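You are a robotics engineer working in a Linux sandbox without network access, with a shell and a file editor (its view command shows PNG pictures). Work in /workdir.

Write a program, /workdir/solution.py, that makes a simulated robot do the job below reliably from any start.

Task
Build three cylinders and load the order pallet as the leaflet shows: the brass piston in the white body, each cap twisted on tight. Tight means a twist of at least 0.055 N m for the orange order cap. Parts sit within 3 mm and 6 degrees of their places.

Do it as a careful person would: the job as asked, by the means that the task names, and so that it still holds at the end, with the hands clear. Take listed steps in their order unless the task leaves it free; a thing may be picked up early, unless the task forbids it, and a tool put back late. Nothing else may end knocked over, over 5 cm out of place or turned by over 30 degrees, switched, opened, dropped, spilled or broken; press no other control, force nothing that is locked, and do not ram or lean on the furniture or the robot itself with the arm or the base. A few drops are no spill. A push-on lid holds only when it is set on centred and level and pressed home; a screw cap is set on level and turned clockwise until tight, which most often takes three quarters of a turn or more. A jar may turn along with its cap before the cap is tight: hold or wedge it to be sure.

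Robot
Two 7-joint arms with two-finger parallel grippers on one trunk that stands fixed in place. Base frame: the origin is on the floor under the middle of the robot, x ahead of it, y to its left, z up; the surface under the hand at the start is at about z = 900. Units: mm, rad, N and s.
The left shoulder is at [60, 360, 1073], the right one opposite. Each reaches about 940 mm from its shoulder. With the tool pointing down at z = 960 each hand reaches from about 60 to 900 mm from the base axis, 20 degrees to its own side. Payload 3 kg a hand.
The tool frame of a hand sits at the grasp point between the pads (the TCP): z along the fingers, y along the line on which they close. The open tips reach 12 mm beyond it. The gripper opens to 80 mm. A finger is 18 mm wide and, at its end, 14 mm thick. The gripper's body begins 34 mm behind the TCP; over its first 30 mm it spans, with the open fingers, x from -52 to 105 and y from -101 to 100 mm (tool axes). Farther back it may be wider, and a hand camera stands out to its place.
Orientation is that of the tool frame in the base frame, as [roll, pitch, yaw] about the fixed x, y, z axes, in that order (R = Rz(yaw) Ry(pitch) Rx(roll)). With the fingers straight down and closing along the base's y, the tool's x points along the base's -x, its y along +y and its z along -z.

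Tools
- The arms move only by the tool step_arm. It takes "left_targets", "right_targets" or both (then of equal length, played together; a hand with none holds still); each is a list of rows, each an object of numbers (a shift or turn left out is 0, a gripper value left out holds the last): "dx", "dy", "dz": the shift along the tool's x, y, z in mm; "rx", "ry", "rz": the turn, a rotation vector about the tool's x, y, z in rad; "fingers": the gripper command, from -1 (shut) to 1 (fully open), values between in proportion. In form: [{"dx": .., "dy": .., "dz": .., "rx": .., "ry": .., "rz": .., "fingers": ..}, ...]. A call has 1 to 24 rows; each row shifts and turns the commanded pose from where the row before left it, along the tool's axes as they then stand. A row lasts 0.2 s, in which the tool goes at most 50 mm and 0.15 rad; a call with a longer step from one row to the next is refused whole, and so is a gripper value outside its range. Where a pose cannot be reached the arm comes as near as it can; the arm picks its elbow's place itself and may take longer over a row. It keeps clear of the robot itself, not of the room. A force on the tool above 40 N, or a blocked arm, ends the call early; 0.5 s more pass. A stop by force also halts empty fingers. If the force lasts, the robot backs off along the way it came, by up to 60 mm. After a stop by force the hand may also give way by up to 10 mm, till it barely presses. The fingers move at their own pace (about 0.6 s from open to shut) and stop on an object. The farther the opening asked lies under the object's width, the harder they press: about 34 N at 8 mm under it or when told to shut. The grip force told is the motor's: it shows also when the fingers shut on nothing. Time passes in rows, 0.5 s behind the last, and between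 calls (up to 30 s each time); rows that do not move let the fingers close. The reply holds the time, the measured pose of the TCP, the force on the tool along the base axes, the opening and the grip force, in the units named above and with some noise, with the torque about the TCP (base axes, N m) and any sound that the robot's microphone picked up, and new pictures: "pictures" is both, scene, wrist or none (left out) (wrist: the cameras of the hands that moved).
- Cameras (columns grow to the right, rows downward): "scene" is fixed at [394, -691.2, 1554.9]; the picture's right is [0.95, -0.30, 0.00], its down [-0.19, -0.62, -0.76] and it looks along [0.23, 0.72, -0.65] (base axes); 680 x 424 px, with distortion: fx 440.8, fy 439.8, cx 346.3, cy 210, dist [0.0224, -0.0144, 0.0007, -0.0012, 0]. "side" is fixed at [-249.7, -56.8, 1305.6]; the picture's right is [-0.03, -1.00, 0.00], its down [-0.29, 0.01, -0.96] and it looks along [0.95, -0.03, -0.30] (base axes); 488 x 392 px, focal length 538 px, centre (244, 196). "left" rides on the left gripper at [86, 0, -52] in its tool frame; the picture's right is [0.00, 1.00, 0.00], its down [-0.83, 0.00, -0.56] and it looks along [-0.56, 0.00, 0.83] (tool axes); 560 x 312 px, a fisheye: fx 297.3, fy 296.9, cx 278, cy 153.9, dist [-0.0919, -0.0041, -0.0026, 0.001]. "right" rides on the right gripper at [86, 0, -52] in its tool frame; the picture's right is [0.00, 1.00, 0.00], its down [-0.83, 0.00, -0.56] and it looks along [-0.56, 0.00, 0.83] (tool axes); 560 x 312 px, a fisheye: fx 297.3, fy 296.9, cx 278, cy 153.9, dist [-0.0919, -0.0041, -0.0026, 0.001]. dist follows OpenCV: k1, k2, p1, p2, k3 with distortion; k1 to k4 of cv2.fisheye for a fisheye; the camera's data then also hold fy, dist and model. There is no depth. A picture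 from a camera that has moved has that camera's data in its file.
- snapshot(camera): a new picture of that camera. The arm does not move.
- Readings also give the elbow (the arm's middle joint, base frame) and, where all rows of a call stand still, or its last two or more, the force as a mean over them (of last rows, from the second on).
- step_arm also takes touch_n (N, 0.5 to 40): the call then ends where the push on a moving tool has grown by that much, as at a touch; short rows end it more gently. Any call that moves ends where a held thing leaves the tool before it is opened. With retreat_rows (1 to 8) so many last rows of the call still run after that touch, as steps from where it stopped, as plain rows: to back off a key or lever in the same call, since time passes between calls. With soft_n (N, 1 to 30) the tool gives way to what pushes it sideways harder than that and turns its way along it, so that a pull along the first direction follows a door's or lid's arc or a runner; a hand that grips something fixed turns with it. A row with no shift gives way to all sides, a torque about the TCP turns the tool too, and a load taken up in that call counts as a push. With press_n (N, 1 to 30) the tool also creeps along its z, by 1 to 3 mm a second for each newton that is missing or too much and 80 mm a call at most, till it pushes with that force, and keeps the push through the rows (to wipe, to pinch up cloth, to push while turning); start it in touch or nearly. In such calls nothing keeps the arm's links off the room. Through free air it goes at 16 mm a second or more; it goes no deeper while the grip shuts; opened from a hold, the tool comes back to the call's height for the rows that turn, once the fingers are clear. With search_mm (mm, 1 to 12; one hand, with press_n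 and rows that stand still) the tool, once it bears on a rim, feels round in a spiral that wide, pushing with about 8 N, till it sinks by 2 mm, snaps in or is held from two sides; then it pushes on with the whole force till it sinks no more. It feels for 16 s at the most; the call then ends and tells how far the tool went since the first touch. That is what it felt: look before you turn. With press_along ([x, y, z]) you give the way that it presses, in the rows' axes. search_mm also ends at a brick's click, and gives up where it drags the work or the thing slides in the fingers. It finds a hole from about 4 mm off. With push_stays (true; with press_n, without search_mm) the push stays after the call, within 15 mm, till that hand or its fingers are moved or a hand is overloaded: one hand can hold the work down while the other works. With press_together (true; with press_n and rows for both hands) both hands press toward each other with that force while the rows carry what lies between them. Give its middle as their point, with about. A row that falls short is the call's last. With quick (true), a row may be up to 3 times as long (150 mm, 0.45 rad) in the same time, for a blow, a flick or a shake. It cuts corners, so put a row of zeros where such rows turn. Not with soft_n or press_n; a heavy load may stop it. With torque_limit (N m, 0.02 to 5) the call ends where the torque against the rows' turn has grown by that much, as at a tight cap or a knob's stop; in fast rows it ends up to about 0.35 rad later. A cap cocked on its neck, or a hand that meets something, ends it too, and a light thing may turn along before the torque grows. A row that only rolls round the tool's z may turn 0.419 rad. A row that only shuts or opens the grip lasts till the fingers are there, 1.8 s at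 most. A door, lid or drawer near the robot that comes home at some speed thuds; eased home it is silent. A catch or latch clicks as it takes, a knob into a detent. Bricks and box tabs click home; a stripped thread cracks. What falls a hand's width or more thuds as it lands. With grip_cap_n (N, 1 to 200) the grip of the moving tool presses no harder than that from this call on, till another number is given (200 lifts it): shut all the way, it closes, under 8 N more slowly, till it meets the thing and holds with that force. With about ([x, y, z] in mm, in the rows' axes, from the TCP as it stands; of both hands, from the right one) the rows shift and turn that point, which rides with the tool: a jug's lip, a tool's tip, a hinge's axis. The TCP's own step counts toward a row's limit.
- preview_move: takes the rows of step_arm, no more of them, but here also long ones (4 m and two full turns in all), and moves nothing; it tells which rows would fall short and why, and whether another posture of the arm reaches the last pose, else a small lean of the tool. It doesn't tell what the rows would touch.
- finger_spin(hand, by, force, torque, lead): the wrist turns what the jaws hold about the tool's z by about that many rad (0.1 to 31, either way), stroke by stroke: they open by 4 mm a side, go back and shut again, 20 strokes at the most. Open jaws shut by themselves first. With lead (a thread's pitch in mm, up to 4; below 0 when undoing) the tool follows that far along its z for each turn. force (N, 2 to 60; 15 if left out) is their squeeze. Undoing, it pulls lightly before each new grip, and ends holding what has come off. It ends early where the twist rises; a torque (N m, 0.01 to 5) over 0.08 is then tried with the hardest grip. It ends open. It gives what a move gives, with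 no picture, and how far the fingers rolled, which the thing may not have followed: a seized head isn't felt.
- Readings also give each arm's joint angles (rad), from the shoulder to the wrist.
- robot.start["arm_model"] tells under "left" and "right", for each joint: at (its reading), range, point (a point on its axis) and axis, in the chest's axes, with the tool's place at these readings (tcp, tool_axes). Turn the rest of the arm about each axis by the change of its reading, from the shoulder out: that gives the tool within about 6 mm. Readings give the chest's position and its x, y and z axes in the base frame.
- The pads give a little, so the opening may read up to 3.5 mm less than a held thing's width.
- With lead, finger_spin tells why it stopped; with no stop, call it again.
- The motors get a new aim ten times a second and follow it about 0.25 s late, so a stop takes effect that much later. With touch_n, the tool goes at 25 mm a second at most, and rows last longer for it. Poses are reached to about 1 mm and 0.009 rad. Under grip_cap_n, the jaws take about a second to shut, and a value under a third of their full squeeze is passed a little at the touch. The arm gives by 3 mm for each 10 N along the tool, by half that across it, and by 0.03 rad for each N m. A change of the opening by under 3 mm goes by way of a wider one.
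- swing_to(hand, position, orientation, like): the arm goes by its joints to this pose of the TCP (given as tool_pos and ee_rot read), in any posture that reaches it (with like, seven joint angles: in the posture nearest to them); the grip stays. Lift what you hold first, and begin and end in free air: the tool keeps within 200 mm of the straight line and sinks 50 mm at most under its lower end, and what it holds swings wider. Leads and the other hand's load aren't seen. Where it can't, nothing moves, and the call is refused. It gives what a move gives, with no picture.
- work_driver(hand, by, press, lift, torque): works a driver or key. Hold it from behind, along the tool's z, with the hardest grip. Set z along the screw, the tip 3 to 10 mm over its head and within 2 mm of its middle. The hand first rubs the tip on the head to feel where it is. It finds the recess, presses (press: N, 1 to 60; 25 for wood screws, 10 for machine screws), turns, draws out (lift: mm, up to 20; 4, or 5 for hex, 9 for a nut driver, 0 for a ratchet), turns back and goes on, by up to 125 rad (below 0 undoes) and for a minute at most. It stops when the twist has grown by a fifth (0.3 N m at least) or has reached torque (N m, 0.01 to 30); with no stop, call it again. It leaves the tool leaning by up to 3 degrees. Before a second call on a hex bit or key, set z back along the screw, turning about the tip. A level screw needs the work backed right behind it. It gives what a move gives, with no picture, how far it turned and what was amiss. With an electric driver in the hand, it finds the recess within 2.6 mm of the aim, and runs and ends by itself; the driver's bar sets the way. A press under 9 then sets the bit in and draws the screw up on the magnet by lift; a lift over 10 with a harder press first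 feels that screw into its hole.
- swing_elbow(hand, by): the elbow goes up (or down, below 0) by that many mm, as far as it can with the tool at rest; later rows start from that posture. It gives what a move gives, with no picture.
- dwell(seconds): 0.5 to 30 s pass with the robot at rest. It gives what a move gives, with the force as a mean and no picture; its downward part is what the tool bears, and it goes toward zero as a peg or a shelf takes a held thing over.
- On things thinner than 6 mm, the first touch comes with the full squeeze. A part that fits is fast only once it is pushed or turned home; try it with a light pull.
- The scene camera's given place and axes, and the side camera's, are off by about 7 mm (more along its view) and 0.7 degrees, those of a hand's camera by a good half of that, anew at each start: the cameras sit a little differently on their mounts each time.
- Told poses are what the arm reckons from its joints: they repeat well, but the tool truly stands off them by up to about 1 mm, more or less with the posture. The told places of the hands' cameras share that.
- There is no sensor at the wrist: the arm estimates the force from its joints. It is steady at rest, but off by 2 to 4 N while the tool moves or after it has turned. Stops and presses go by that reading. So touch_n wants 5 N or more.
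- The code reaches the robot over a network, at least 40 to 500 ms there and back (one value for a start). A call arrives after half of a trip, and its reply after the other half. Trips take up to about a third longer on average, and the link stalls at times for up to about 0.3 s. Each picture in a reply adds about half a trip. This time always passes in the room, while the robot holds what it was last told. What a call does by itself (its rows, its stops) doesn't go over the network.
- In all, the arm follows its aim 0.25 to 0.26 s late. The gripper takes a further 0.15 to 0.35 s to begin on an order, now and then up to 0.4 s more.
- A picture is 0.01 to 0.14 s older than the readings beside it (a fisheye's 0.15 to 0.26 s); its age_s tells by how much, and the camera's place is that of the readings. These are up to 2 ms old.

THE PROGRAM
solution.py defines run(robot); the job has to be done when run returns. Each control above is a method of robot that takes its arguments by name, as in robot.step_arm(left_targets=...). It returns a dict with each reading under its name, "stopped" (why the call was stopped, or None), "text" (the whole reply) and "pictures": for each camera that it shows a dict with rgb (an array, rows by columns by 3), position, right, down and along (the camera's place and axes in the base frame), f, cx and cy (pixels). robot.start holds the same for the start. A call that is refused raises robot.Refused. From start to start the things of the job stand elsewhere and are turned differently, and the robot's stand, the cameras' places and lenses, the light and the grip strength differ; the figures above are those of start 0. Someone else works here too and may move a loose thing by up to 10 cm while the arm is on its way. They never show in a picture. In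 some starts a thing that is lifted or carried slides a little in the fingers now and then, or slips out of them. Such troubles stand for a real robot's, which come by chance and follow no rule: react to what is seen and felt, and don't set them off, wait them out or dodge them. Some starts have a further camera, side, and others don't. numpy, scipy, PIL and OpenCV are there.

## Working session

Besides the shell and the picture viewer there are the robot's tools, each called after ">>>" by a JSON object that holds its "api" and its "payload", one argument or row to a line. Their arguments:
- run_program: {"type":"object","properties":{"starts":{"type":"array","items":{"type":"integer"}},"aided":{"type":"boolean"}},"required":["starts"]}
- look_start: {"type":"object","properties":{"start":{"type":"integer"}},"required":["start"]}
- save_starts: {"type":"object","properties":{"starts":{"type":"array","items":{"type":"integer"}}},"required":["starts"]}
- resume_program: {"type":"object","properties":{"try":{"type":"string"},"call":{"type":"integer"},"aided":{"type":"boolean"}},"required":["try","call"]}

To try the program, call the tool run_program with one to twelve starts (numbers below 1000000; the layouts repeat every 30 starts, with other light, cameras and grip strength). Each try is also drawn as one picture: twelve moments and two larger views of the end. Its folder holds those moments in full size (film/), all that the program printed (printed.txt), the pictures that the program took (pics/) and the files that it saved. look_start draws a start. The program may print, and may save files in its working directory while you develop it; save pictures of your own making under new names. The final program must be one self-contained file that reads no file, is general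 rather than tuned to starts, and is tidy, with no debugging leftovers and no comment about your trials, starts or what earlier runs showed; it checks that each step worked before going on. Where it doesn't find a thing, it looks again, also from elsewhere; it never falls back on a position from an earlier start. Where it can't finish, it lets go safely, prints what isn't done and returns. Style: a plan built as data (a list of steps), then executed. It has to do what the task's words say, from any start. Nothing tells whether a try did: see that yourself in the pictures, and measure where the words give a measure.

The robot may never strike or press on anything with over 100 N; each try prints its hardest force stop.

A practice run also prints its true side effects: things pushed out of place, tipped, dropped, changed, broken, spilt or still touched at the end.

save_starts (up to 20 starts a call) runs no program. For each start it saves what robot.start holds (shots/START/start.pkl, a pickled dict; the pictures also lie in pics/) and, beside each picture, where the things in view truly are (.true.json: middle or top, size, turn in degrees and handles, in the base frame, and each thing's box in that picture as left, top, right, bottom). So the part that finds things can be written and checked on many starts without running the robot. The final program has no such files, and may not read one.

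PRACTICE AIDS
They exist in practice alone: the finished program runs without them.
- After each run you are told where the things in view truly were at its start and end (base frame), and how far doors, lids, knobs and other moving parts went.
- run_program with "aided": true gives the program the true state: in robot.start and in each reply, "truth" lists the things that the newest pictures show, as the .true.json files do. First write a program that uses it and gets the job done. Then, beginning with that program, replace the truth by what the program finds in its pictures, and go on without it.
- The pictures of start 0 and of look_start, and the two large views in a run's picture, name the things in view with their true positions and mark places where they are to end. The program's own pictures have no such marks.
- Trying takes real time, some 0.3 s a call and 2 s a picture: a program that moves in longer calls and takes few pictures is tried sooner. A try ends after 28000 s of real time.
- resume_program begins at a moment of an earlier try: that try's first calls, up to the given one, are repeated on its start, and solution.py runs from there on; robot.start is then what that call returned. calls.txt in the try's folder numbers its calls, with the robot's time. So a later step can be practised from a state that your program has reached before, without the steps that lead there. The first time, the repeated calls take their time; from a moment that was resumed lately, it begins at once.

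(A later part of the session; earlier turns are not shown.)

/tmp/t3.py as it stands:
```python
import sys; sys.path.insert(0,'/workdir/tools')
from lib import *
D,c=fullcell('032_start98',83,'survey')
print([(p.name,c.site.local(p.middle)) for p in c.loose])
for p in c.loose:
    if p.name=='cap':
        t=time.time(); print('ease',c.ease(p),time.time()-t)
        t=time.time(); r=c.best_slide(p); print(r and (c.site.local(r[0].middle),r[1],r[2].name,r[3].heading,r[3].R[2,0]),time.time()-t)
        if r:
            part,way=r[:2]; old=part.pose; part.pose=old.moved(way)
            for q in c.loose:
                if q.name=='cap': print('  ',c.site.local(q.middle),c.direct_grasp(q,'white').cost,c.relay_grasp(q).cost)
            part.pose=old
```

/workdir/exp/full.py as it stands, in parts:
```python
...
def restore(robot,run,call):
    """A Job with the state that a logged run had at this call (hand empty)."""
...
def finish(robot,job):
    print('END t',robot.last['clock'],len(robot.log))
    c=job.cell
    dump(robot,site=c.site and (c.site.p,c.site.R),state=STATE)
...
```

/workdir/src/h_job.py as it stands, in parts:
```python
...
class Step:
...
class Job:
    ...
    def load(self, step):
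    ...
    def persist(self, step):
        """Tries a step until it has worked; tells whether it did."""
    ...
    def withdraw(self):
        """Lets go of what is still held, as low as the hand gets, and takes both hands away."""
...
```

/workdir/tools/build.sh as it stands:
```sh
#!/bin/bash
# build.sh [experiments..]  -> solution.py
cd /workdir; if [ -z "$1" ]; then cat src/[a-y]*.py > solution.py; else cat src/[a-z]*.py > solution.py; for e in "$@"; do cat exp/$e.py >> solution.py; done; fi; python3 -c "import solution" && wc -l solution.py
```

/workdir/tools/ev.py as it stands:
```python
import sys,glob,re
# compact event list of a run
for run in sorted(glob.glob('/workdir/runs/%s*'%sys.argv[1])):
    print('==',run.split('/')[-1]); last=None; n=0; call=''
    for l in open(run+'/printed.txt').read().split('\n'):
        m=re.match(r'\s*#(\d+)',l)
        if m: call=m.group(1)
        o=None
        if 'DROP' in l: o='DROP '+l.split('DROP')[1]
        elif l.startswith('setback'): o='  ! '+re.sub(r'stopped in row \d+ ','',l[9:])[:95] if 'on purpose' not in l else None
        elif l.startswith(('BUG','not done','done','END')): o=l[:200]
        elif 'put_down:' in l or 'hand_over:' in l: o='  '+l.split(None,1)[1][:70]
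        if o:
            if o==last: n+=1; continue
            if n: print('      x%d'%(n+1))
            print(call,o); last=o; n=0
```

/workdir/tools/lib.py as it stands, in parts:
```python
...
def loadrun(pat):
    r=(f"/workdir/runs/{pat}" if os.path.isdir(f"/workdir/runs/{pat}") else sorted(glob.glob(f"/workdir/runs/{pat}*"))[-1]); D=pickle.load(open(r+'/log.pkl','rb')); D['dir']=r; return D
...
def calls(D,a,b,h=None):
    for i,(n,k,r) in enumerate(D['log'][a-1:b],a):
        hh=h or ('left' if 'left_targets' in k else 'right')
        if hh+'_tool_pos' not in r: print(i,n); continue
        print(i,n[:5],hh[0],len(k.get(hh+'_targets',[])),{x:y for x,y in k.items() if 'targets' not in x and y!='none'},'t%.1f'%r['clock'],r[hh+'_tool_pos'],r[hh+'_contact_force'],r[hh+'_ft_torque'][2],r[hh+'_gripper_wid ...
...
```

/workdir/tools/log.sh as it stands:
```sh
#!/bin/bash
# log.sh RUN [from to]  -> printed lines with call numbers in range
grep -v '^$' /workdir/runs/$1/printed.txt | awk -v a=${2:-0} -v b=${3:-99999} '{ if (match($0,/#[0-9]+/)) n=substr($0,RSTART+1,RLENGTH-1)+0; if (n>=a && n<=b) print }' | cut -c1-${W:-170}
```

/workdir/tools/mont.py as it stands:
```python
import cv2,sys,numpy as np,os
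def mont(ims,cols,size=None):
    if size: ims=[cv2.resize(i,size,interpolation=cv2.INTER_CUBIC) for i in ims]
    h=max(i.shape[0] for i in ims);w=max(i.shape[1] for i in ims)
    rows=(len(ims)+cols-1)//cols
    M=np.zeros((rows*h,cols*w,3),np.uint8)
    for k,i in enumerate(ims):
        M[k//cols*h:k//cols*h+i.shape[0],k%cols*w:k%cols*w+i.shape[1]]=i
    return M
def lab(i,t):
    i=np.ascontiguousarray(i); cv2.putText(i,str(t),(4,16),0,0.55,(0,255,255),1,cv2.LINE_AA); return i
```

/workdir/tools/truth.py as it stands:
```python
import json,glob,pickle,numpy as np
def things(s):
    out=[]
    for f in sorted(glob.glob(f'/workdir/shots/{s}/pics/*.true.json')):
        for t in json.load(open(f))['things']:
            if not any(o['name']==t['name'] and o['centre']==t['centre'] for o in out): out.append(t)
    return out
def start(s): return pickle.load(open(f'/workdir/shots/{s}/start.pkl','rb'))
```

```bash
cd /workdir; python3 - <<'E'
import pickle
D=pickle.load(open('/workdir/runs/032_start98/log.pkl','rb'))
print([(s['tag'],s['v']) for s in D['state'] if s['tag'] in('survey','seek')])
print([(i,v['call']) for i,v in enumerate(D['views']) if 208<v['call']<226])
E
sed -i "s/83,'survey'/88,'survey'/" /tmp/t3.py; python3 /tmp/t3.py
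```

```text
[('survey', 17), ('seek', 71), ('survey', 85), ('survey', 92), ('survey', 99), ('survey', 106), ('survey', 113), ('survey', 120)]
[(78, 210), (79, 211), (80, 212), (81, 213), (82, 214), (83, 215), (84, 216), (85, 219), (86, 220), (87, 221), (88, 222), (89, 223), (90, 224), (91, 225)]
[('data carrier', array([  1.9, 322.9,   9. ])), ('cap', array([ 112.9 , -130.  ,    4.15])), ('cap', array([ 95.6 , -88.3 ,   4.15]))]
ease inf 0.4797658920288086
(array([ 112.9 , -130.  ,    4.15]), array([ -0., -30.,   0.]), 'left', -0.0, np.float64(-0.09983341664682815)) 13.83736538887024
   [ 112.89 -160.      4.15] inf 1.1149179629706838
   [ 95.6  -88.3    4.15] 2.2358241595582067 2.324139095702936
ease inf 1.3408443927764893
(array([ 112.9 , -130.  ,    4.15]), array([ -0., -30.,   0.]), 'left', -0.0, np.float64(-0.09983341664682815)) 18.636377811431885
   [ 112.89 -160.      4.15] inf 1.1149179629706838
   [ 95.6  -88.3    4.15] 2.2358241595582067 2.324139095702936
```

```bash
cd /workdir; cat > exp/r2.py <<'E'
def run(robot):
    import traceback
    robot,job=restore(robot,'032_start98',216); c=job.cell
    try:
        for s in [('load','cap','white'),('load','cap','green')]: print('STEP',s,job.persist(Step(*s)))
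        job.withdraw()
    except Exception: print('BUG',traceback.format_exc())
    finish(robot,job)
E
tools/build.sh full r2; head -3 runs/032_start98/calls.txt
```

```text
2322 solution.py
1 4.7 s step_arm
2 6.5 s step_arm
3 11.7 s step_arm
```

>>> {"api": "resume_program", "payload": {
  "try": "032_start98",
  "call": 216,
  "aided": true
}}

```text
start 98: the program ran to its end; ended at 722 s after 70 calls; force stops 0; side effects: none; picture: runs/033_start98/film.png
truly, at the start (base frame, mm): green order body middle [378.0, 501.0, 916.0], turned -90.0 degrees; red order piston middle [315.0, 395.0, 910.0], turned -73.0 degrees; black order spring middle [358.0, 222.0, 911.0], turned 34.0 degrees; white order body middle [497.0, 642.0, 911.0], turned 105.0 degrees; brass order piston middle [539.0, 111.0, 910.0], turned 24.0 degrees; black order spring middle [658.0, 116.0, 907.0], turned 14.0 degrees; blue order body middle [458.0, 501.0, 916.0], turned -10.0 degrees; red order piston middle [512.0, 335.0, 910.0], turned -8.0 degrees; black order spring middle [331.0, 165.0, 907.0], turned 137.0 degrees; data carrier middle [410.0, 690.0, 909.0], turned 43.0 degrees; orange order cap middle [444.0, 130.0, 908.0], turned 124.0 degrees; orange order cap middle [503.0, 276.0, 906.0], turned 176.0 degrees; orange order cap middle [369.0, 112.0, 908.0], turned 39.0 degrees; order pallet middle [408.0, 366.0, 920.0], turned -180.0 degrees; order body tray middle [418.0, 534.0, 904.0], turned -90.0 degrees; order parts tray middle [418.0, 160.0, 904.0], turned -90.0 degrees
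truly, at the end (base frame, mm): green order body middle [440.0, 423.0, 947.0], turned -136.0 degrees; red order piston middle [440.0, 423.0, 948.0], turned -70.0 degrees; black order spring middle [440.0, 308.0, 949.0], turned 19.0 degrees; white order body middle [441.0, 308.0, 946.0], turned 90.0 degrees; brass order piston middle [440.0, 308.0, 948.0], turned 52.0 degrees; black order spring middle [375.0, 309.0, 949.0], turned -6.0 degrees; blue order body middle [374.0, 308.0, 947.0], turned -121.0 degrees; red order piston middle [374.0, 308.0, 948.0], turned -68.0 degrees; black order spring middle [439.0, 423.0, 949.0], turned 138.0 degrees; data carrier middle [410.0, 690.0, 909.0], turned 43.0 degrees; orange order cap middle [440.0, 423.0, 960.0], turned -81.0 degrees; orange order cap middle [441.0, 308.0, 958.0], turned 168.0 degrees; orange order cap middle [374.0, 308.0, 960.0], turned -64.0 degrees; order pallet middle [408.0, 365.0, 920.0], turned 180.0 degrees; hex key set middle [525.0, 420.0, 914.0], turned -90.0 degrees; order leaflet middle [641.0, 400.0, 1033.0], turned -90.0 degrees
```

```bash
cd /workdir; W=200 tools/log.sh 033_start98 0 70 | grep -v "measure_mouth\|feel_down" | head -50; cat > /tmp/t1.py <<'E'
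import sys; sys.path.insert(0,'/workdir/tools')
from lib import *
D=loadrun('033_start98')
calls(D,1,12,'left')
E
python3 /tmp/t1.py
```

```text
restored survey ['data carrier', 'cap', 'cap'] {'green': 3, 'white': 3, 'blue': 4, 'carrier': 0}
#0   best_slide: [('cap', 0.0, 112, -130, 'L180')] [ -0. -30.   0.] h0 p0.10
#5   eased z 921.5 F [-1.2 -0.6  1.1]
#7   measure: v0 0.91 [520.45 207.86 908.8 ] lean 180  T 
#8   measure: v1 0.94 [520.57 208.38 908.8 ] lean 180  T 
#8   verify: True [('cap', 0.94, 113, -158, 'L180')]
#8   make_room: True [('cap', 0.94, 113, -158, 'L180')]
#8 t571 pick> left cap at [ 95.6 -88.3   0. ] cost 2.2 h19 p-0.00 open 54
#9   measure: v2 0.92 [502.05 277.37 902.65] lean 9  T 
#9   pick: w74.1 gave up
#9 t579 pick> left cap at [ 95.38 -89.22   2.15] cost 2.5 h0 p0.00 open 54
#10   measure: v3 0.87 [501.64 277.41 902.65] lean 9  T 
#11   measure: v4 0.90 [501.34 277.44 902.65] lean 9  T 
#14   pick: w38.6 held [-0.2  -0.01 16.69] ax [0.23 0.13]
#19   gauge: v5 aside 1.7 held [-0.89  1.56 17.41] ax [0.23 0.13] w38.2
#25   place: v7 T 
#25   evidence: v7 cap white 0.95
STEP ('load', 'cap', 'white') True
#25 t614 pick> left cap at [ 113.88 -158.23    8.3 ] cost 1.4 h-3 p0.10 open 54
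#26   measure: v8 0.87 [520.6  207.97 908.8 ] lean 180  T 
#26   pick: w74.1 gave up
#26 t621 pick> left cap at [ 113.91 -158.63    8.3 ] cost 1.2 h0 p0.10 open 54
#27   measure: v9 0.90 [520.95 207.85 908.8 ] lean 180  T 
#28   measure: v10 0.83 [520.63 207.88 908.8 ] lean 180  T 
#32   pick: w38.4 held [-0.6  -0.01  4.48] ax [5.72 0.09]
#42   hand_over: right w38.6 held [ 0.46 -0.76 14.56] ax [ 0.06 -5.79]
#50   measure: v12 0.95 [425.05 190.88 904.4 ] lean 0  T orange [426, 191] y-127 t0 z[904, 912]
#51   measure: v13 0.91 [425.6  190.88 904.4 ] lean 0  T orange [426, 191] y-127 t0 z[904, 912]
#51   verify: True [('cap', 0.91, 18, -175)]
#51   put_down: [('cap', 0.91, 18, -175)]
#51 t689 pick> left cap at [  18.9 -175.7    3.9] cost 0.2 h-40 p-0.00 open 54
#52   measure: v14 0.93 [424.58 190.38 904.4 ] lean 0  T orange [426, 191] y-127 t0 z[904, 912]
#53   measure: v15 0.94 [424.48 190.66 904.4 ] lean 0  T orange [426, 191] y-127 t0 z[904, 912]
#56   pick: w38.4 held [-0.77  0.02 16.8 ] ax [-0.11 -0.32]
#61   gauge: v16 aside 0.4 held [-1.1   0.16 16.69] ax [-0.11 -0.32] w38.4
#66   place: v18 T green [440, 423] y-136 t0 z[934, 959] | red [440, 423] y-70 t0 z[937, 958] | black [439, 423] y138 t0 z[942, 956] | orange [440, 423] y-81 t0 z[956, 964]
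#66   evidence: v18 cap green 0.96
STEP ('load', 'cap', 'green') True
END t 721.6 69
1 step_ l 6 {} t553.5 [518.4, 236.3, 947.3] [-1.4, -0.7, 2.0] -0.08 0.0 29.5 
2 step_ l 20 {'touch_n': 6} t558.3 [518.2, 236.1, 921.5] [1.5, 0.2, 1.7] -0.1 0.0 29.5 stopped in row 20 
3 step_ l 5 {'touch_n': 6} t559.8 [517.8, 236.3, 921.5] [-0.1, -0.8, 1.0] 0.26 0.0 29.2 stopped in row 4 (
4 step_ l 13 {'press_n': 6, 'press_along': [0.10082837072956802, -0.0035743371429683077, 0.994897413691487]} t563.0 [518.3, 206.8, 921.4] [-0.4, 0.2, 5.7] 0.21 0.0 29.6 
5 step_ l 5 {'press_n': 1, 'press_along': [0.10082837072956802, -0.0035743371429683077, 0.994897413691487]} t564.6 [518.3, 206.8, 921.5] [-1.2, -0.6, 1.1] 0.1 0.0 29.7 
6 step_ l 1 {} t565.5 [518.1, 206.5, 961.4] [-1.7, -0.5, -0.8] 0.2 0.0 29.2 
7 step_ l 7 {'pictures': 'wrist'} t567.8 [515.1, 206.7, 1011.0] [-1.6, -2.0, -3.2] 0.25 80.0 0.1 
8 step_ l 11 {'pictures': 'wrist'} t571.1 [507.6, 192.6, 1009.9] [-1.0, -0.8, -0.1] 0.26 80.0 0.1 
9 step_ l 8 {'pictures': 'wrist'} t579.1 [502.1, 278.4, 992.6] [-1.3, -1.1, -2.3] 0.15 74.1 0.1 
10 step_ l 9 {'pictures': 'wrist'} t588.8 [501.7, 280.2, 994.4] [-2.1, -1.5, -0.5] 0.15 74.1 0.1 
11 step_ l 5 {'pictures': 'wrist'} t590.7 [502.0, 280.1, 941.9] [-1.7, -0.5, -1.6] 0.23 54.1 0.0 
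12 step_ l 1 {} t591.8 [501.0, 280.3, 933.6] [-0.3, -0.9, -0.3] 0.35 54.1 0.1 
```

```bash
cd /workdir; python3 tools/ev.py 032_start102; python3 tools/ev.py 032_start109; for r in 032_start102 032_start109; do n=$(grep -m1 "stopped: .*force\|stopped: .*40" runs/$r/printed.txt | grep -o '#[0-9]*' | head -1 | tr -d '#'); echo $r $n; W=200 tools/log.sh $r $((n-14)) $((n+22)) | grep -v "measure_mouth"; done
```

```text
== 032_start102
213   ! tighten the cap (blue pocket): (left hand): the force on the tool passed its limit at 40 N (the
334 done
334 END t 800.6 338
== 032_start109
245   ! tighten the cap (white pocket): (right hand): the force on the tool passed its limit at 40 N (t
345 done
345 END t 804.5 349
032_start102 212
#199   place: v76 T black [590, -11] y110 t0 z[942, 956] | blue [590, -12] y101 t0 z[934, 959] | red [590, -12] y-115 t0 z[937, 958] | orange [590, -12] y-25 t0 z[956, 964]
#199   evidence: v76 cap blue 0.96
#202   feel_down: short 5.9 err [-0.07 -0.06] F [0.2 1.1 0.5]
#203   feel_down: short 5.9 err [-0.07 -0.16] F [ 0.3 -0.5  0.9]
#205   feel_down: short 0.5 err [ 0.5  -0.11] F [0.3 0.2 0.5]
#206   grip_cap: left pulls 6 w38.1 h44 p-0.00 z 974.3
#209   twist: -0.01 z 973.4 w38.1 F [-8.   5.4 25. ]
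#211   twist: 0.00 z 972.7 w38.1 F [-7.   3.6 26.4]
   #212 stopped: stopped in row 3 (left hand): the force on the tool passed its limit at 40 N (the readings are from after the 
#212   twist raised stopped in row 3 (left hand): the force on the tool passed its limit at 40 N (th
#213   eased z 972.1 F [-3.2  0.3  1.4]
#213   tighten raised stopped in row 3 (left hand): the force on the tool passed its limit at 40 N (th
setback, tighten the cap (blue pocket): stopped in row 3 (left hand): the force on the tool passed its limit at 40 N (the readings are from after the stop); the commanded pose is now the measured one
#219   feel_down: short 5.5 err [ 0.26 -0.47] F [1.7 0.6 0.6]
#220   feel_down: short 5.5 err [-0.01 -0.07] F [-0.8  0.4  1.4]
#222   feel_down: short 0.1 err [-0.33  0.2 ] F [1.  1.7 1.1]
#223   grip_cap: left pulls 6 w38.1 h44 p0.00 z 973.5
#226   twist: 0.13 z 971.8 w38.1 F [-3.3  3.2 28.8]
#228   twist: 0.11 z 971.9 w38.1 F [-4.3  4.1 24.9]
#230   twist: 0.15 z 971.8 w38.1 F [-3.1  1.6 29.1]
#232   twist: 0.10 z 971.5 w38.1 F [-6.2  1.5 26.8]
#233   eased z 972.1 F [-3.2 -1.8  1.7]
032_start109 244
#230   feel_down: short 6.4 err [0.48 0.14] F [0.  0.4 0. ]
#231   feel_down: short 6.6 err [-0.09 -0.07] F [-0.1  0.2  0.7]
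#233   eased z 974.1 F [ 0.1 -0.2  0.3]
#234   feel_down: short 6.3 err [0.59 0.66] F [-0.2 -0.1  1.2]
#235   feel_down: short 6.3 err [-0.18  0.15] F [-0.3  0.   1.2]
#237   feel_down: short 0.7 err [ 0.37 -0.05] F [0.8 0.  1. ]
#238   grip_cap: right pulls 6 w38.5 h-125 p-0.00 z 972.0
#241   twist: -0.03 z 970.6 w38.4 F [-2.2 -2.3 26.9]
#243   twist: -0.02 z 970.5 w38.4 F [-2.5 -3.  29.4]
   #244 stopped: stopped in row 3 (right hand): the force on the tool passed its limit at 40 N (the readings are from after the
#244   twist raised stopped in row 3 (right hand): the force on the tool passed its limit at 40 N (t
#245   eased z 969.6 F [1.1 0.4 0.5]
#245   tighten raised stopped in row 3 (right hand): the force on the tool passed its limit at 40 N (t
setback, tighten the cap (white pocket): stopped in row 3 (right hand): the force on the tool passed its limit at 40 N (the readings are from after the stop); the commanded pose is now the measured on
#253   feel_down: short 5.9 err [ 0.42 -0.17] F [-0.5  0.   1.2]
#254   feel_down: short 6.0 err [-0.29 -0.19] F [-0.3  0.1  0.8]
#256   feel_down: short -0.5 err [ 0.24 -0.26] F [0.3 0.7 0.1]
#257   grip_cap: right pulls 6 w38.4 h-125 p-0.00 z 970.4
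#260   twist: 0.16 z 969.1 w38.2 F [-2.9 -3.8 26.9]
#262   twist: 0.09 z 969.0 w38.2 F [-3.8 -4.8 27.9]
#264   twist: 0.08 z 969.0 w38.2 F [-2.8 -4.7 26.3]
#266   twist: 0.24 z 969.0 w38.2 F [-4.6 -4.1 29.4]
```

```bash
cd /workdir; tools/build.sh; awk 'length>120' solution.py | wc -l; python3 -m pyflakes solution.py 2>&1 | head; python3 -c "import solution"; grep -n "pickle\|open(\|truth" solution.py; rm -rf /tmp/src_034; cp -r src /tmp/src_034
```

```text
2196 solution.py
0
python3.13: No module named pyflakes
```

>>> {"api": "run_program", "payload": {
  "starts": [200,201,202,203,204,205,206,207,208,209,210,211],
  "aided": false
}}

```text
start 200: the program ran to its end; ended at 645 s after 307 calls; force stops 0; side effects: none; picture: runs/034_start200/film.png
truly, at the start (base frame, mm): green order body middle [684.0, 623.0, 912.0], turned 75.0 degrees; red order piston middle [579.0, 132.0, 914.0], turned -54.0 degrees; black order spring middle [514.0, 195.0, 911.0], turned 1.0 degrees; white order body middle [614.0, 664.0, 911.0], turned 94.0 degrees; brass order piston middle [618.0, 191.0, 910.0], turned 19.0 degrees; black order spring middle [409.0, 420.0, 907.0], turned -101.0 degrees; blue order body middle [442.0, 664.0, 912.0], turned 2.0 degrees; red order piston middle [682.0, 117.0, 910.0], turned -61.0 degrees; black order spring middle [578.0, 72.0, 911.0], turned 132.0 degrees; data carrier middle [475.0, 576.0, 913.0], turned -93.0 degrees; orange order cap middle [563.0, 213.0, 908.0], turned 55.0 degrees; orange order cap middle [472.0, 160.0, 908.0], turned 90.0 degrees; orange order cap middle [472.0, 94.0, 908.0], turned 90.0 degrees; order parts tray middle [518.0, 160.0, 904.0], turned -90.0 degrees; order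 body tray middle [513.0, 543.0, 904.0], turned -93.0 degrees; order pallet middle [508.0, 366.0, 920.0], turned -180.0 degrees
truly, at the end (base frame, mm): green order body middle [539.0, 421.0, 947.0], turned -73.0 degrees; red order piston middle [472.0, 309.0, 948.0], turned -122.0 degrees; black order spring middle [472.0, 309.0, 949.0], turned -112.0 degrees; white order body middle [537.0, 306.0, 946.0], turned 26.0 degrees; brass order piston middle [537.0, 306.0, 948.0], turned -49.0 degrees; black order spring middle [537.0, 306.0, 949.0], turned -169.0 degrees; blue order body middle [472.0, 308.0, 947.0], turned -65.0 degrees; red order piston middle [538.0, 421.0, 948.0], turned -89.0 degrees; black order spring middle [537.0, 422.0, 949.0], turned 31.0 degrees; data carrier middle [473.0, 423.0, 944.0], turned -93.0 degrees; orange order cap middle [537.0, 306.0, 957.0], turned -34.0 degrees; orange order cap middle [472.0, 308.0, 960.0], turned -14.0 degrees; orange order cap middle [539.0, 421.0, 960.0], turned -47.0 degrees; order pallet middle [505.0, 364.0, 920.0], turned 179.0 degrees; order body tray middle [513.0, 543.0, 904.0], turned -93.0 degrees; hex key set middle [625.0, 420.0, 914.0], turned -90.0 degrees
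done

start 201: the program ran to its end; ended at 759 s after 362 calls; force stops 0; side effects: none; picture: runs/034_start201/film.png
truly, at the start (base frame, mm): green order body middle [519.0, 664.0, 912.0], turned -46.0 degrees; red order piston middle [313.0, 126.0, 910.0], turned 0.0 degrees; black order spring middle [482.0, 236.0, 911.0], turned 64.0 degrees; white order body middle [509.0, 327.0, 911.0], turned 88.0 degrees; brass order piston middle [314.0, 239.0, 910.0], turned 71.0 degrees; black order spring middle [522.0, 272.0, 907.0], turned 178.0 degrees; blue order body middle [458.0, 501.0, 916.0], turned -10.0 degrees; red order piston middle [443.0, 199.0, 914.0], turned 117.0 degrees; black order spring middle [426.0, 98.0, 911.0], turned 44.0 degrees; data carrier middle [392.0, 664.0, 909.0], turned 155.0 degrees; orange order cap middle [372.0, 226.0, 908.0], turned 90.0 degrees; orange order cap middle [601.0, 134.0, 904.0], turned 165.0 degrees; orange order cap middle [372.0, 117.0, 908.0], turned 125.0 degrees; order pallet middle [408.0, 366.0, 920.0], turned -180.0 degrees; order body tray middle [418.0, 534.0, 904.0], turned -90.0 degrees; hex key set middle [525.0, 420.0, 914.0], turned -90.0 degrees
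truly, at the end (base frame, mm): green order body middle [439.0, 424.0, 947.0], turned -149.0 degrees; red order piston middle [440.0, 423.0, 948.0], turned -103.0 degrees; black order spring middle [440.0, 424.0, 949.0], turned -24.0 degrees; white order body middle [440.0, 309.0, 946.0], turned 5.0 degrees; brass order piston middle [441.0, 310.0, 948.0], turned -1.0 degrees; black order spring middle [441.0, 310.0, 949.0], turned 92.0 degrees; blue order body middle [374.0, 308.0, 947.0], turned -156.0 degrees; red order piston middle [374.0, 308.0, 948.0], turned 45.0 degrees; black order spring middle [374.0, 308.0, 949.0], turned -13.0 degrees; data carrier middle [374.0, 424.0, 944.0], turned 168.0 degrees; orange order cap middle [439.0, 424.0, 960.0], turned -92.0 degrees; orange order cap middle [440.0, 309.0, 957.0], turned 61.0 degrees; orange order cap middle [374.0, 308.0, 960.0], turned -12.0 degrees; order pallet middle [407.0, 366.0, 920.0], turned -180.0 degrees; hex key set middle [525.0, 420.0, 914.0], turned -90.0 degrees; order leaflet middle [647.0, 402.0, 1033.0], turned -91.0 degrees
setback, load the data carrier (carrier pocket): the data carrier has turned in the fingers
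done

start 202: the program ran to its end; ended at 859 s after 360 calls; force stops 0; side effects: none; picture: runs/034_start202/film.png
truly, at the start (base frame, mm): green order body middle [734.0, 127.0, 916.0], turned 71.0 degrees; red order piston middle [598.0, 79.0, 910.0], turned -23.0 degrees; black order spring middle [575.0, -275.0, 907.0], turned -59.0 degrees; white order body middle [886.0, 101.0, 911.0], turned -25.0 degrees; brass order piston middle [435.0, -99.0, 910.0], turned 61.0 degrees; black order spring middle [572.0, -185.0, 911.0], turned 35.0 degrees; blue order body middle [780.0, 84.0, 916.0], turned 125.0 degrees; red order piston middle [438.0, -260.0, 914.0], turned 172.0 degrees; black order spring middle [490.0, -233.0, 911.0], turned 121.0 degrees; data carrier middle [832.0, 166.0, 909.0], turned -4.0 degrees; orange order cap middle [533.0, -153.0, 908.0], turned -178.0 degrees; orange order cap middle [447.0, -150.0, 908.0], turned 45.0 degrees; orange order cap middle [398.0, -214.0, 909.0], turned 92.0 degrees; order leaflet middle [823.0, -163.0, 1033.0], turned -135.0 degrees; order pallet middle [618.0, -30.0, 920.0], turned 135.0 degrees; hex key set middle [739.0, -74.0, 914.0], turned -135.0 degrees
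truly, at the end (base frame, mm): green order body middle [684.0, -10.0, 947.0], turned 13.0 degrees; red order piston middle [557.0, -44.0, 948.0], turned -111.0 degrees; black order spring middle [604.0, -91.0, 949.0], turned 48.0 degrees; white order body middle [604.0, -91.0, 946.0], turned 145.0 degrees; brass order piston middle [604.0, -92.0, 948.0], turned -4.0 degrees; black order spring middle [685.0, -9.0, 949.0], turned -29.0 degrees; blue order body middle [557.0, -44.0, 947.0], turned 57.0 degrees; red order piston middle [685.0, -10.0, 948.0], turned 104.0 degrees; black order spring middle [557.0, -44.0, 949.0], turned 53.0 degrees; data carrier middle [638.0, 36.0, 944.0], turned 146.0 degrees; orange order cap middle [557.0, -44.0, 960.0], turned 22.0 degrees; orange order cap middle [604.0, -91.0, 957.0], turned -57.0 degrees; orange order cap middle [684.0, -10.0, 960.0], turned -96.0 degrees; order parts tray middle [479.0, -183.0, 904.0], turned -135.0 degrees
done

start 203: the program ran to its end; ended at 755 s after 363 calls; force stops 0; side effects: none; picture: runs/034_start203/film.png
truly, at the start (base frame, mm): green order body middle [403.0, 561.0, 916.0], turned -94.0 degrees; red order piston middle [321.0, 133.0, 910.0], turned 38.0 degrees; black order spring middle [462.0, 258.0, 911.0], turned 36.0 degrees; white order body middle [408.0, 717.0, 911.0], turned -109.0 degrees; brass order piston middle [309.0, 177.0, 910.0], turned -115.0 degrees; black order spring middle [632.0, 202.0, 907.0], turned -79.0 degrees; blue order body middle [431.0, 622.0, 916.0], turned 49.0 degrees; red order piston middle [516.0, 373.0, 910.0], turned 64.0 degrees; black order spring middle [530.0, 124.0, 907.0], turned 117.0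 degrees; data carrier middle [363.0, 623.0, 913.0], turned -92.0 degrees; orange order cap middle [322.0, 280.0, 906.0], turned -46.0 degrees; orange order cap middle [372.0, 210.0, 908.0], turned 90.0 degrees; orange order cap middle [473.0, 193.0, 908.0], turned -168.0 degrees; order pallet middle [408.0, 416.0, 920.0], turned -180.0 degrees; hex key set middle [525.0, 470.0, 914.0], turned -90.0 degrees; order leaflet middle [647.0, 450.0, 1033.0], turned -89.0 degrees
truly, at the end (base frame, mm): green order body middle [444.0, 481.0, 947.0], turned -157.0 degrees; red order piston middle [444.0, 481.0, 948.0], turned -19.0 degrees; black order spring middle [441.0, 365.0, 949.0], turned -16.0 degrees; white order body middle [441.0, 366.0, 946.0], turned -177.0 degrees; brass order piston middle [441.0, 365.0, 948.0], turned 179.0 degrees; blue order body middle [375.0, 367.0, 947.0], turned -33.0 degrees; red order piston middle [375.0, 367.0, 948.0], turned 5.0 degrees; black order spring middle [376.0, 367.0, 949.0], turned 48.0 degrees; data carrier middle [379.0, 482.0, 944.0], turned -92.0 degrees; orange order cap middle [444.0, 481.0, 960.0], turned -146.0 degrees; orange order cap middle [375.0, 367.0, 960.0], turned -42.0 degrees; orange order cap middle [441.0, 366.0, 957.0], turned -131.0 degrees; order pallet middle [410.0, 424.0, 920.0], turned 178.0 degrees; hex key set middle [525.0, 470.0, 914.0], turned -90.0 degrees; order leaflet middle [647.0, 450.0, 1033.0], turned -89.0 degrees; order body tray middle [402.0, 591.0, 904.0], turned -92.0 degrees
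setback, load the cap (blue pocket): stopped in row 8 (left hand): the held thing left the tool; the commanded pose is now the measured one
setback, tighten the cap (blue pocket): the cap is not seated in its body
done

start 204: the program ran to its end; ended at 762 s after 348 calls; force stops 0; side effects: none; picture: runs/034_start204/film.png
truly, at the start (base frame, mm): green order body middle [753.0, 124.0, 912.0], turned -49.0 degrees; red order piston middle [608.0, -387.0, 910.0], turned -129.0 degrees; black order spring middle [562.0, -345.0, 907.0], turned -72.0 degrees; white order body middle [809.0, 90.0, 911.0], turned -49.0 degrees; brass order piston middle [499.0, -197.0, 914.0], turned 8.0 degrees; black order spring middle [596.0, 9.0, 907.0], turned 7.0 degrees; blue order body middle [869.0, 136.0, 912.0], turned 148.0 degrees; red order piston middle [496.0, -373.0, 910.0], turned 52.0 degrees; black order spring middle [346.0, -239.0, 907.0], turned 175.0 degrees; data carrier middle [733.0, 64.0, 913.0], turned -136.0 degrees; orange order cap middle [463.0, -135.0, 906.0], turned -143.0 degrees; orange order cap middle [478.0, -256.0, 908.0], turned -131.0 degrees; orange order cap middle [400.0, -267.0, 908.0], turned 45.0 degrees; order pallet middle [618.0, -101.0, 920.0], turned 135.0 degrees; order parts tray middle [479.0, -253.0, 904.0], turned -135.0 degrees; hex key set middle [739.0, -145.0, 914.0], turned -135.0 degrees
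truly, at the end (base frame, mm): green order body middle [685.0, -76.0, 947.0], turned -53.0 degrees; red order piston middle [685.0, -75.0, 948.0], turned -32.0 degrees; black order spring middle [600.0, -152.0, 949.0], turned -138.0 degrees; white order body middle [599.0, -153.0, 946.0], turned -54.0 degrees; brass order piston middle [600.0, -153.0, 948.0], turned -108.0 degrees; black order spring middle [556.0, -104.0, 949.0], turned -110.0 degrees; blue order body middle [555.0, -104.0, 947.0], turned -178.0 degrees; red order piston middle [556.0, -104.0, 948.0], turned -65.0 degrees; black order spring middle [686.0, -75.0, 949.0], turned 111.0 degrees; data carrier middle [640.0, -28.0, 944.0], turned -136.0 degrees; orange order cap middle [599.0, -153.0, 957.0], turned 118.0 degrees; orange order cap middle [555.0, -104.0, 960.0], turned 63.0 degrees; orange order cap middle [685.0, -76.0, 960.0], turned -52.0 degrees; order parts tray middle [479.0, -253.0, 904.0], turned -135.0 degrees
done

start 205: the program ran to its end; ended at 890 s after 364 calls; force stops 0; side effects: none; picture: runs/034_start205/film.png
truly, at the start (base frame, mm): green order body middle [721.0, 147.0, 912.0], turned 148.0 degrees; red order piston middle [729.0, -120.0, 910.0], turned -48.0 degrees; black order spring middle [608.0, 22.0, 907.0], turned -5.0 degrees; white order body middle [782.0, 59.0, 915.0], turned 4.0 degrees; brass order piston middle [562.0, -234.0, 914.0], turned 100.0 degrees; black order spring middle [606.0, -213.0, 911.0], turned 42.0 degrees; blue order body middle [887.0, 146.0, 912.0], turned -147.0 degrees; red order piston middle [700.0, -162.0, 910.0], turned -54.0 degrees; black order spring middle [659.0, -323.0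, 907.0], turned -64.0 degrees; data carrier middle [955.0, 189.0, 909.0], turned 116.0 degrees; orange order cap middle [542.0, -113.0, 908.0], turned 65.0 degrees; orange order cap middle [586.0, -309.0, 904.0], turned 108.0 degrees; orange order cap middle [467.0, -209.0, 908.0], turned 143.0 degrees; order parts tray middle [550.0, -183.0, 904.0], turned -135.0 degrees; order leaflet middle [877.0, -180.0, 1033.0], turned -135.0 degrees; order pallet middle [689.0, -30.0, 920.0], turned 135.0 degrees
truly, at the end (base frame, mm): green order body middle [753.0, -13.0, 947.0], turned -117.0 degrees; red order piston middle [752.0, -13.0, 948.0], turned -152.0 degrees; black order spring middle [624.0, -49.0, 949.0], turned 105.0 degrees; white order body middle [672.0, -94.0, 946.0], turned 25.0 degrees; brass order piston middle [673.0, -95.0, 948.0], turned 29.0 degrees; black order spring middle [672.0, -96.0, 949.0], turned -27.0 degrees; blue order body middle [625.0, -48.0, 947.0], turned -7.0 degrees; red order piston middle [625.0, -48.0, 948.0], turned -123.0 degrees; black order spring middle [752.0, -12.0, 949.0], turned 149.0 degrees; data carrier middle [707.0, 34.0, 944.0], turned 136.0 degrees; orange order cap middle [672.0, -94.0, 957.0], turned 126.0 degrees; orange order cap middle [625.0, -48.0, 960.0], turned 3.0 degrees; orange order cap middle [753.0, -13.0, 960.0], turned -9.0 degrees; order parts tray middle [549.0, -184.0, 904.0], turned -135.0 degrees
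done

start 206: the program ran to its end; ended at 978 s after 347 calls; force stops 0; side effects: none; picture: runs/034_start206/film.png
truly, at the start (base frame, mm): green order body middle [763.0, 158.0, 916.0], turned -135.0 degrees; red order piston middle [477.0, -51.0, 910.0], turned 132.0 degrees; black order spring middle [706.0, -296.0, 907.0], turned -174.0 degrees; white order body middle [950.0, 202.0, 911.0], turned 150.0 degrees; brass order piston middle [636.0, 128.0, 910.0], turned -149.0 degrees; black order spring middle [566.0, -144.0, 911.0], turned 80.0 degrees; blue order body middle [869.0, 271.0, 912.0], turned 141.0 degrees; red order piston middle [617.0, -236.0, 910.0], turned 7.0 degrees; black order spring middle [724.0, -67.0, 907.0], turned -107.0 degrees; data carrier middle [808.0, 203.0, 913.0], turned -135.0 degrees; orange order cap middle [632.0, -84.0, 909.0], turned -63.0 degrees; orange order cap middle [518.0, -79.0, 908.0], turned 45.0 degrees; orange order cap middle [471.0, -126.0, 908.0], turned 45.0 degrees; order leaflet middle [877.0, -100.0, 1033.0], turned -135.0 degrees; order parts tray middle [550.0, -112.0, 904.0], turned -135.0 degrees; order pallet middle [689.0, 41.0, 920.0], turned 135.0 degrees
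truly, at the end (base frame, mm): green order body middle [756.0, 60.0, 947.0], turned -159.0 degrees; red order piston middle [627.0, 28.0, 948.0], turned 70.0 degrees; black order spring middle [757.0, 62.0, 949.0], turned 41.0 degrees; white order body middle [673.0, -21.0, 946.0], turned 48.0 degrees; brass order piston middle [673.0, -21.0, 948.0], turned 129.0 degrees; black order spring middle [626.0, 28.0, 949.0], turned 18.0 degrees; blue order body middle [626.0, 28.0, 947.0], turned -145.0 degrees; red order piston middle [756.0, 60.0, 948.0], turned 41.0 degrees; black order spring middle [673.0, -21.0, 949.0], turned -180.0 degrees; data carrier middle [710.0, 107.0, 944.0], turned -133.0 degrees; orange order cap middle [756.0, 60.0, 960.0], turned -138.0 degrees; orange order cap middle [626.0, 28.0, 960.0], turned -52.0 degrees; orange order cap middle [673.0, -21.0, 957.0], turned -62.0 degrees
setback, load the data carrier (carrier pocket): the data carrier has slid in the fingers
setback, load the data carrier (carrier pocket): stopped in row 5 (left hand): the held thing left the tool; the commanded pose is now the measured one
done

start 207: the program ran to its end; ended at 621 s after 291 calls; force stops 0; side effects: none; picture: runs/034_start207/film.png
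truly, at the start (base frame, mm): green order body middle [522.0, 600.0, 916.0], turned 68.0 degrees; red order piston middle [475.0, 149.0, 914.0], turned 21.0 degrees; black order spring middle [564.0, 386.0, 907.0], turned 25.0 degrees; white order body middle [412.0, 728.0, 911.0], turned 89.0 degrees; brass order piston middle [361.0, 143.0, 910.0], turned 154.0 degrees; black order spring middle [623.0, 176.0, 907.0], turned 17.0 degrees; blue order body middle [585.0, 696.0, 912.0], turned 179.0 degrees; red order piston middle [458.0, 270.0, 914.0], turned -59.0 degrees; black order spring middle [626.0, 134.0, 907.0], turned -37.0 degrees; data carrier middle [448.0, 598.0, 913.0], turned 175.0 degrees; orange order cap middle [373.0, 205.0, 906.0], turned 14.0 degrees; orange order cap middle [450.0, 206.0, 908.0], turned 57.0 degrees; orange order cap middle [422.0, 144.0, 908.0], turned 90.0 degrees; order pallet middle [458.0, 416.0, 920.0], turned -180.0 degrees; order body tray middle [468.0, 584.0, 904.0], turned -90.0 degrees; order parts tray middle [468.0, 210.0, 904.0], turned -90.0 degrees
truly, at the end (base frame, mm): green order body middle [494.0, 476.0, 947.0], turned 2.0 degrees; red order piston middle [427.0, 362.0, 948.0], turned -47.0 degrees; white order body middle [493.0, 361.0, 946.0], turned 24.0 degrees; brass order piston middle [493.0, 362.0, 948.0], turned 76.0 degrees; blue order body middle [427.0, 362.0, 947.0], turned 125.0 degrees; red order piston middle [494.0, 477.0, 948.0], turned -73.0 degrees; data carrier middle [429.0, 476.0, 944.0], turned -140.0 degrees; orange order cap middle [493.0, 361.0, 957.0], turned -86.0 degrees; orange order cap middle [427.0, 362.0, 960.0], turned -62.0 degrees; orange order cap middle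 [494.0, 476.0, 960.0], turned -12.0 degrees; order pallet middle [461.0, 419.0, 920.0], turned 179.0 degrees; hex key set middle [575.0, 470.0, 914.0], turned -90.0 degrees; order body tray middle [468.0, 584.0, 904.0], turned -90.0 degrees; order leaflet middle [696.0, 428.0, 1033.0], turned -90.0 degrees; order parts tray middle [468.0, 210.0, 904.0], turned -90.0 degrees
done

start 208: the program ran to its end; ended at 936 s after 339 calls; force stops 0; side effects: none; picture: runs/034_start208/film.png
truly, at the start (base frame, mm): green order body middle [692.0, 16.0, 916.0], turned -135.0 degrees; red order piston middle [516.0, -259.0, 914.0], turned 122.0 degrees; black order spring middle [600.0, -263.0, 907.0], turned 72.0 degrees; white order body middle [799.0, 132.0, 911.0], turned -167.0 degrees; brass order piston middle [506.0, -79.0, 910.0], turned 4.0 degrees; black order spring middle [378.0, -225.0, 907.0], turned -149.0 degrees; blue order body middle [892.0, 84.0, 912.0], turned 81.0 degrees; red order piston middle [499.0, -299.0, 914.0], turned -35.0 degrees; black order spring middle [501.0, -385.0, 907.0], turned 59.0 degrees; data carrier middle [780.0, 5.0, 913.0], turned 134.0 degrees; orange order cap middle [494.0, -174.0, 908.0], turned 45.0 degrees; orange order cap middle [447.0, -221.0, 908.0], turned 45.0 degrees; orange order cap middle [567.0, -447.0, 904.0], turned 173.0 degrees; order parts tray middle [479.0, -253.0, 904.0], turned -135.0 degrees; order pallet middle [618.0, -101.0, 920.0], turned 135.0 degrees; order leaflet middle [807.0, -241.0, 1033.0], turned -135.0 degrees
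truly, at the end (base frame, mm): green order body middle [688.0, -80.0, 947.0], turned -161.0 degrees; red order piston middle [559.0, -108.0, 948.0], turned 59.0 degrees; black order spring middle [603.0, -157.0, 949.0], turned 0.0 degrees; white order body middle [603.0, -156.0, 946.0], turned 122.0 degrees; brass order piston middle [603.0, -157.0, 948.0], turned -71.0 degrees; black order spring middle [690.0, -79.0, 949.0], turned 136.0 degrees; blue order body middle [559.0, -108.0, 947.0], turned -142.0 degrees; red order piston middle [689.0, -79.0, 948.0], turned -106.0 degrees; black order spring middle [561.0, -108.0, 949.0], turned -4.0 degrees; data carrier middle [645.0, -31.0, 944.0], turned -106.0 degrees; orange order cap middle [688.0, -80.0, 960.0], turned -90.0 degrees; orange order cap middle [603.0, -156.0, 957.0], turned -60.0 degrees; orange order cap middle [559.0, -108.0, 960.0], turned 118.0 degrees; order parts tray middle [479.0, -253.0, 904.0], turned -135.0 degrees
done

start 209: the program ran to its end; ended at 862 s after 331 calls; force stops 0; side effects: none; picture: runs/034_start209/film.png
truly, at the start (base frame, mm): green order body middle [674.0, 38.0, 916.0], turned -41.0 degrees; red order piston middle [506.0, -163.0, 914.0], turned 158.0 degrees; black order spring middle [501.0, -15.0, 907.0], turned -4.0 degrees; white order body middle [773.0, 142.0, 911.0], turned 126.0 degrees; brass order piston middle [565.0, -404.0, 910.0], turned 95.0 degrees; black order spring middle [579.0, -211.0, 907.0], turned -45.0 degrees; blue order body middle [723.0, 80.0, 916.0], turned -136.0 degrees; red order piston middle [499.0, -364.0, 910.0], turned 128.0 degrees; black order spring middle [367.0, -234.0, 911.0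], turned -95.0 degrees; data carrier middle [837.0, 97.0, 909.0], turned -104.0 degrees; orange order cap middle [458.0, -139.0, 908.0], turned 45.0 degrees; orange order cap middle [411.0, -185.0, 908.0], turned 45.0 degrees; orange order cap middle [333.0, -193.0, 906.0], turned -55.0 degrees; order leaflet middle [770.0, -215.0, 1033.0], turned -135.0 degrees; hex key set middle [704.0, -110.0, 914.0], turned -135.0 degrees; order pallet middle [583.0, -65.0, 920.0], turned 135.0 degrees
truly, at the end (base frame, mm): green order body middle [647.0, -47.0, 947.0], turned -155.0 degrees; red order piston middle [520.0, -83.0, 948.0], turned 152.0 degrees; black order spring middle [519.0, -82.0, 949.0], turned 106.0 degrees; white order body middle [567.0, -129.0, 946.0], turned 60.0 degrees; brass order piston middle [568.0, -129.0, 948.0], turned -68.0 degrees; black order spring middle [646.0, -46.0, 949.0], turned -128.0 degrees; blue order body middle [519.0, -83.0, 947.0], turned 128.0 degrees; red order piston middle [647.0, -47.0, 948.0], turned 31.0 degrees; black order spring middle [568.0, -129.0, 949.0], turned -161.0 degrees; data carrier middle [601.0, 0.0, 944.0], turned 60.0 degrees; orange order cap middle [647.0, -47.0, 960.0], turned -89.0 degrees; orange order cap middle [519.0, -83.0, 960.0], turned -57.0 degrees; orange order cap middle [567.0, -129.0, 957.0], turned -157.0 degrees; order parts tray middle [444.0, -218.0, 904.0], turned -135.0 degrees
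done

start 210: the program ran to its end; ended at 844 s after 320 calls; force stops 0; side effects: none; picture: runs/034_start210/film.png
truly, at the start (base frame, mm): green order body middle [764.0, 73.0, 916.0], turned 47.0 degrees; red order piston middle [512.0, -4.0, 910.0], turned -92.0 degrees; black order spring middle [433.0, -243.0, 911.0], turned -142.0 degrees; white order body middle [865.0, 160.0, 911.0], turned 42.0 degrees; brass order piston middle [557.0, -362.0, 910.0], turned 174.0 degrees; black order spring middle [472.0, -273.0, 911.0], turned 51.0 degrees; blue order body middle [810.0, 203.0, 912.0], turned -99.0 degrees; red order piston middle [523.0, -280.0, 910.0], turned 92.0 degrees; black order spring middle [549.0, -175.0, 911.0], turned -14.0 degrees; data carrier middle [738.0, 132.0, 913.0], turned -135.0 degrees; orange order cap middle [647.0, -137.0, 904.0], turned -141.0 degrees; orange order cap middle [447.0, -150.0, 908.0], turned 45.0 degrees; orange order cap middle [400.0, -197.0, 908.0], turned 45.0 degrees; order parts tray middle [479.0, -183.0, 904.0], turned -135.0 degrees; order pallet middle [618.0, -30.0, 920.0], turned 135.0 degrees; order leaflet middle [794.0, -192.0, 1033.0], turned -135.0 degrees
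truly, at the end (base frame, mm): green order body middle [686.0, -8.0, 947.0], turned -14.0 degrees; red order piston middle [557.0, -40.0, 948.0], turned -159.0 degrees; black order spring middle [603.0, -87.0, 949.0], turned 60.0 degrees; white order body middle [602.0, -88.0, 946.0], turned -146.0 degrees; brass order piston middle [603.0, -87.0, 948.0], turned -99.0 degrees; black order spring middle [686.0, -9.0, 949.0], turned -8.0 degrees; blue order body middle [556.0, -40.0, 947.0], turned -167.0 degrees; red order piston middle [686.0, -8.0, 948.0], turned 44.0 degrees; black order spring middle [558.0, -39.0, 949.0], turned 127.0 degrees; data carrier middle [639.0, 39.0, 944.0], turned -135.0 degrees; orange order cap middle [602.0, -88.0, 957.0], turned 131.0 degrees; orange order cap middle [556.0, -40.0, 960.0], turned -60.0 degrees; orange order cap middle [686.0, -8.0, 960.0], turned -50.0 degrees; order parts tray middle [479.0, -183.0, 904.0], turned -135.0 degrees
done

start 211: the program ran to its end; ended at 892 s after 340 calls; force stops 0; side effects: none; picture: runs/034_start211/film.png
truly, at the start (base frame, mm): green order body middle [734.0, 73.0, 916.0], turned 168.0 degrees; red order piston middle [485.0, -266.0, 914.0], turned -153.0 degrees; black order spring middle [448.0, -305.0, 907.0], turned -19.0 degrees; white order body middle [850.0, 116.0, 911.0], turned -12.0 degrees; brass order piston middle [631.0, 32.0, 910.0], turned 46.0 degrees; black order spring middle [591.0, -349.0, 907.0], turned -67.0 degrees; blue order body middle [784.0, 18.0, 916.0], turned 9.0 degrees; red order piston middle [541.0, -128.0, 914.0], turned -118.0 degrees; black order spring middle [399.0, -203.0, 907.0], turned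 -127.0 degrees; data carrier middle [832.0, 197.0, 909.0], turned 18.0 degrees; orange order cap middle [491.0, -168.0, 908.0], turned 20.0 degrees; orange order cap middle [660.0, -383.0, 904.0], turned -26.0 degrees; orange order cap middle [439.0, -243.0, 908.0], turned -38.0 degrees; order parts tray middle [515.0, -218.0, 904.0], turned -135.0 degrees; order pallet middle [653.0, -65.0, 920.0], turned 135.0 degrees; order leaflet middle [842.0, -206.0, 1033.0], turned -135.0 degrees
truly, at the end (base frame, mm): green order body middle [723.0, -46.0, 947.0], turned 101.0 degrees; red order piston middle [593.0, -77.0, 948.0], turned 151.0 degrees; white order body middle [640.0, -126.0, 946.0], turned 137.0 degrees; brass order piston middle [640.0, -125.0, 948.0], turned -7.0 degrees; black order spring middle [594.0, -76.0, 949.0], turned 28.0 degrees; blue order body middle [593.0, -77.0, 947.0], turned 89.0 degrees; red order piston middle [723.0, -46.0, 948.0], turned 115.0 degrees; data carrier middle [677.0, 1.0, 944.0], turned 168.0 degrees; orange order cap middle [593.0, -77.0, 960.0], turned -71.0 degrees; orange order cap middle [723.0, -46.0, 960.0], turned 156.0 degrees; orange order cap middle [640.0, -126.0, 957.0], turned 167.0 degrees; order parts tray middle [515.0, -218.0, 904.0], turned -135.0 degrees
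done
```

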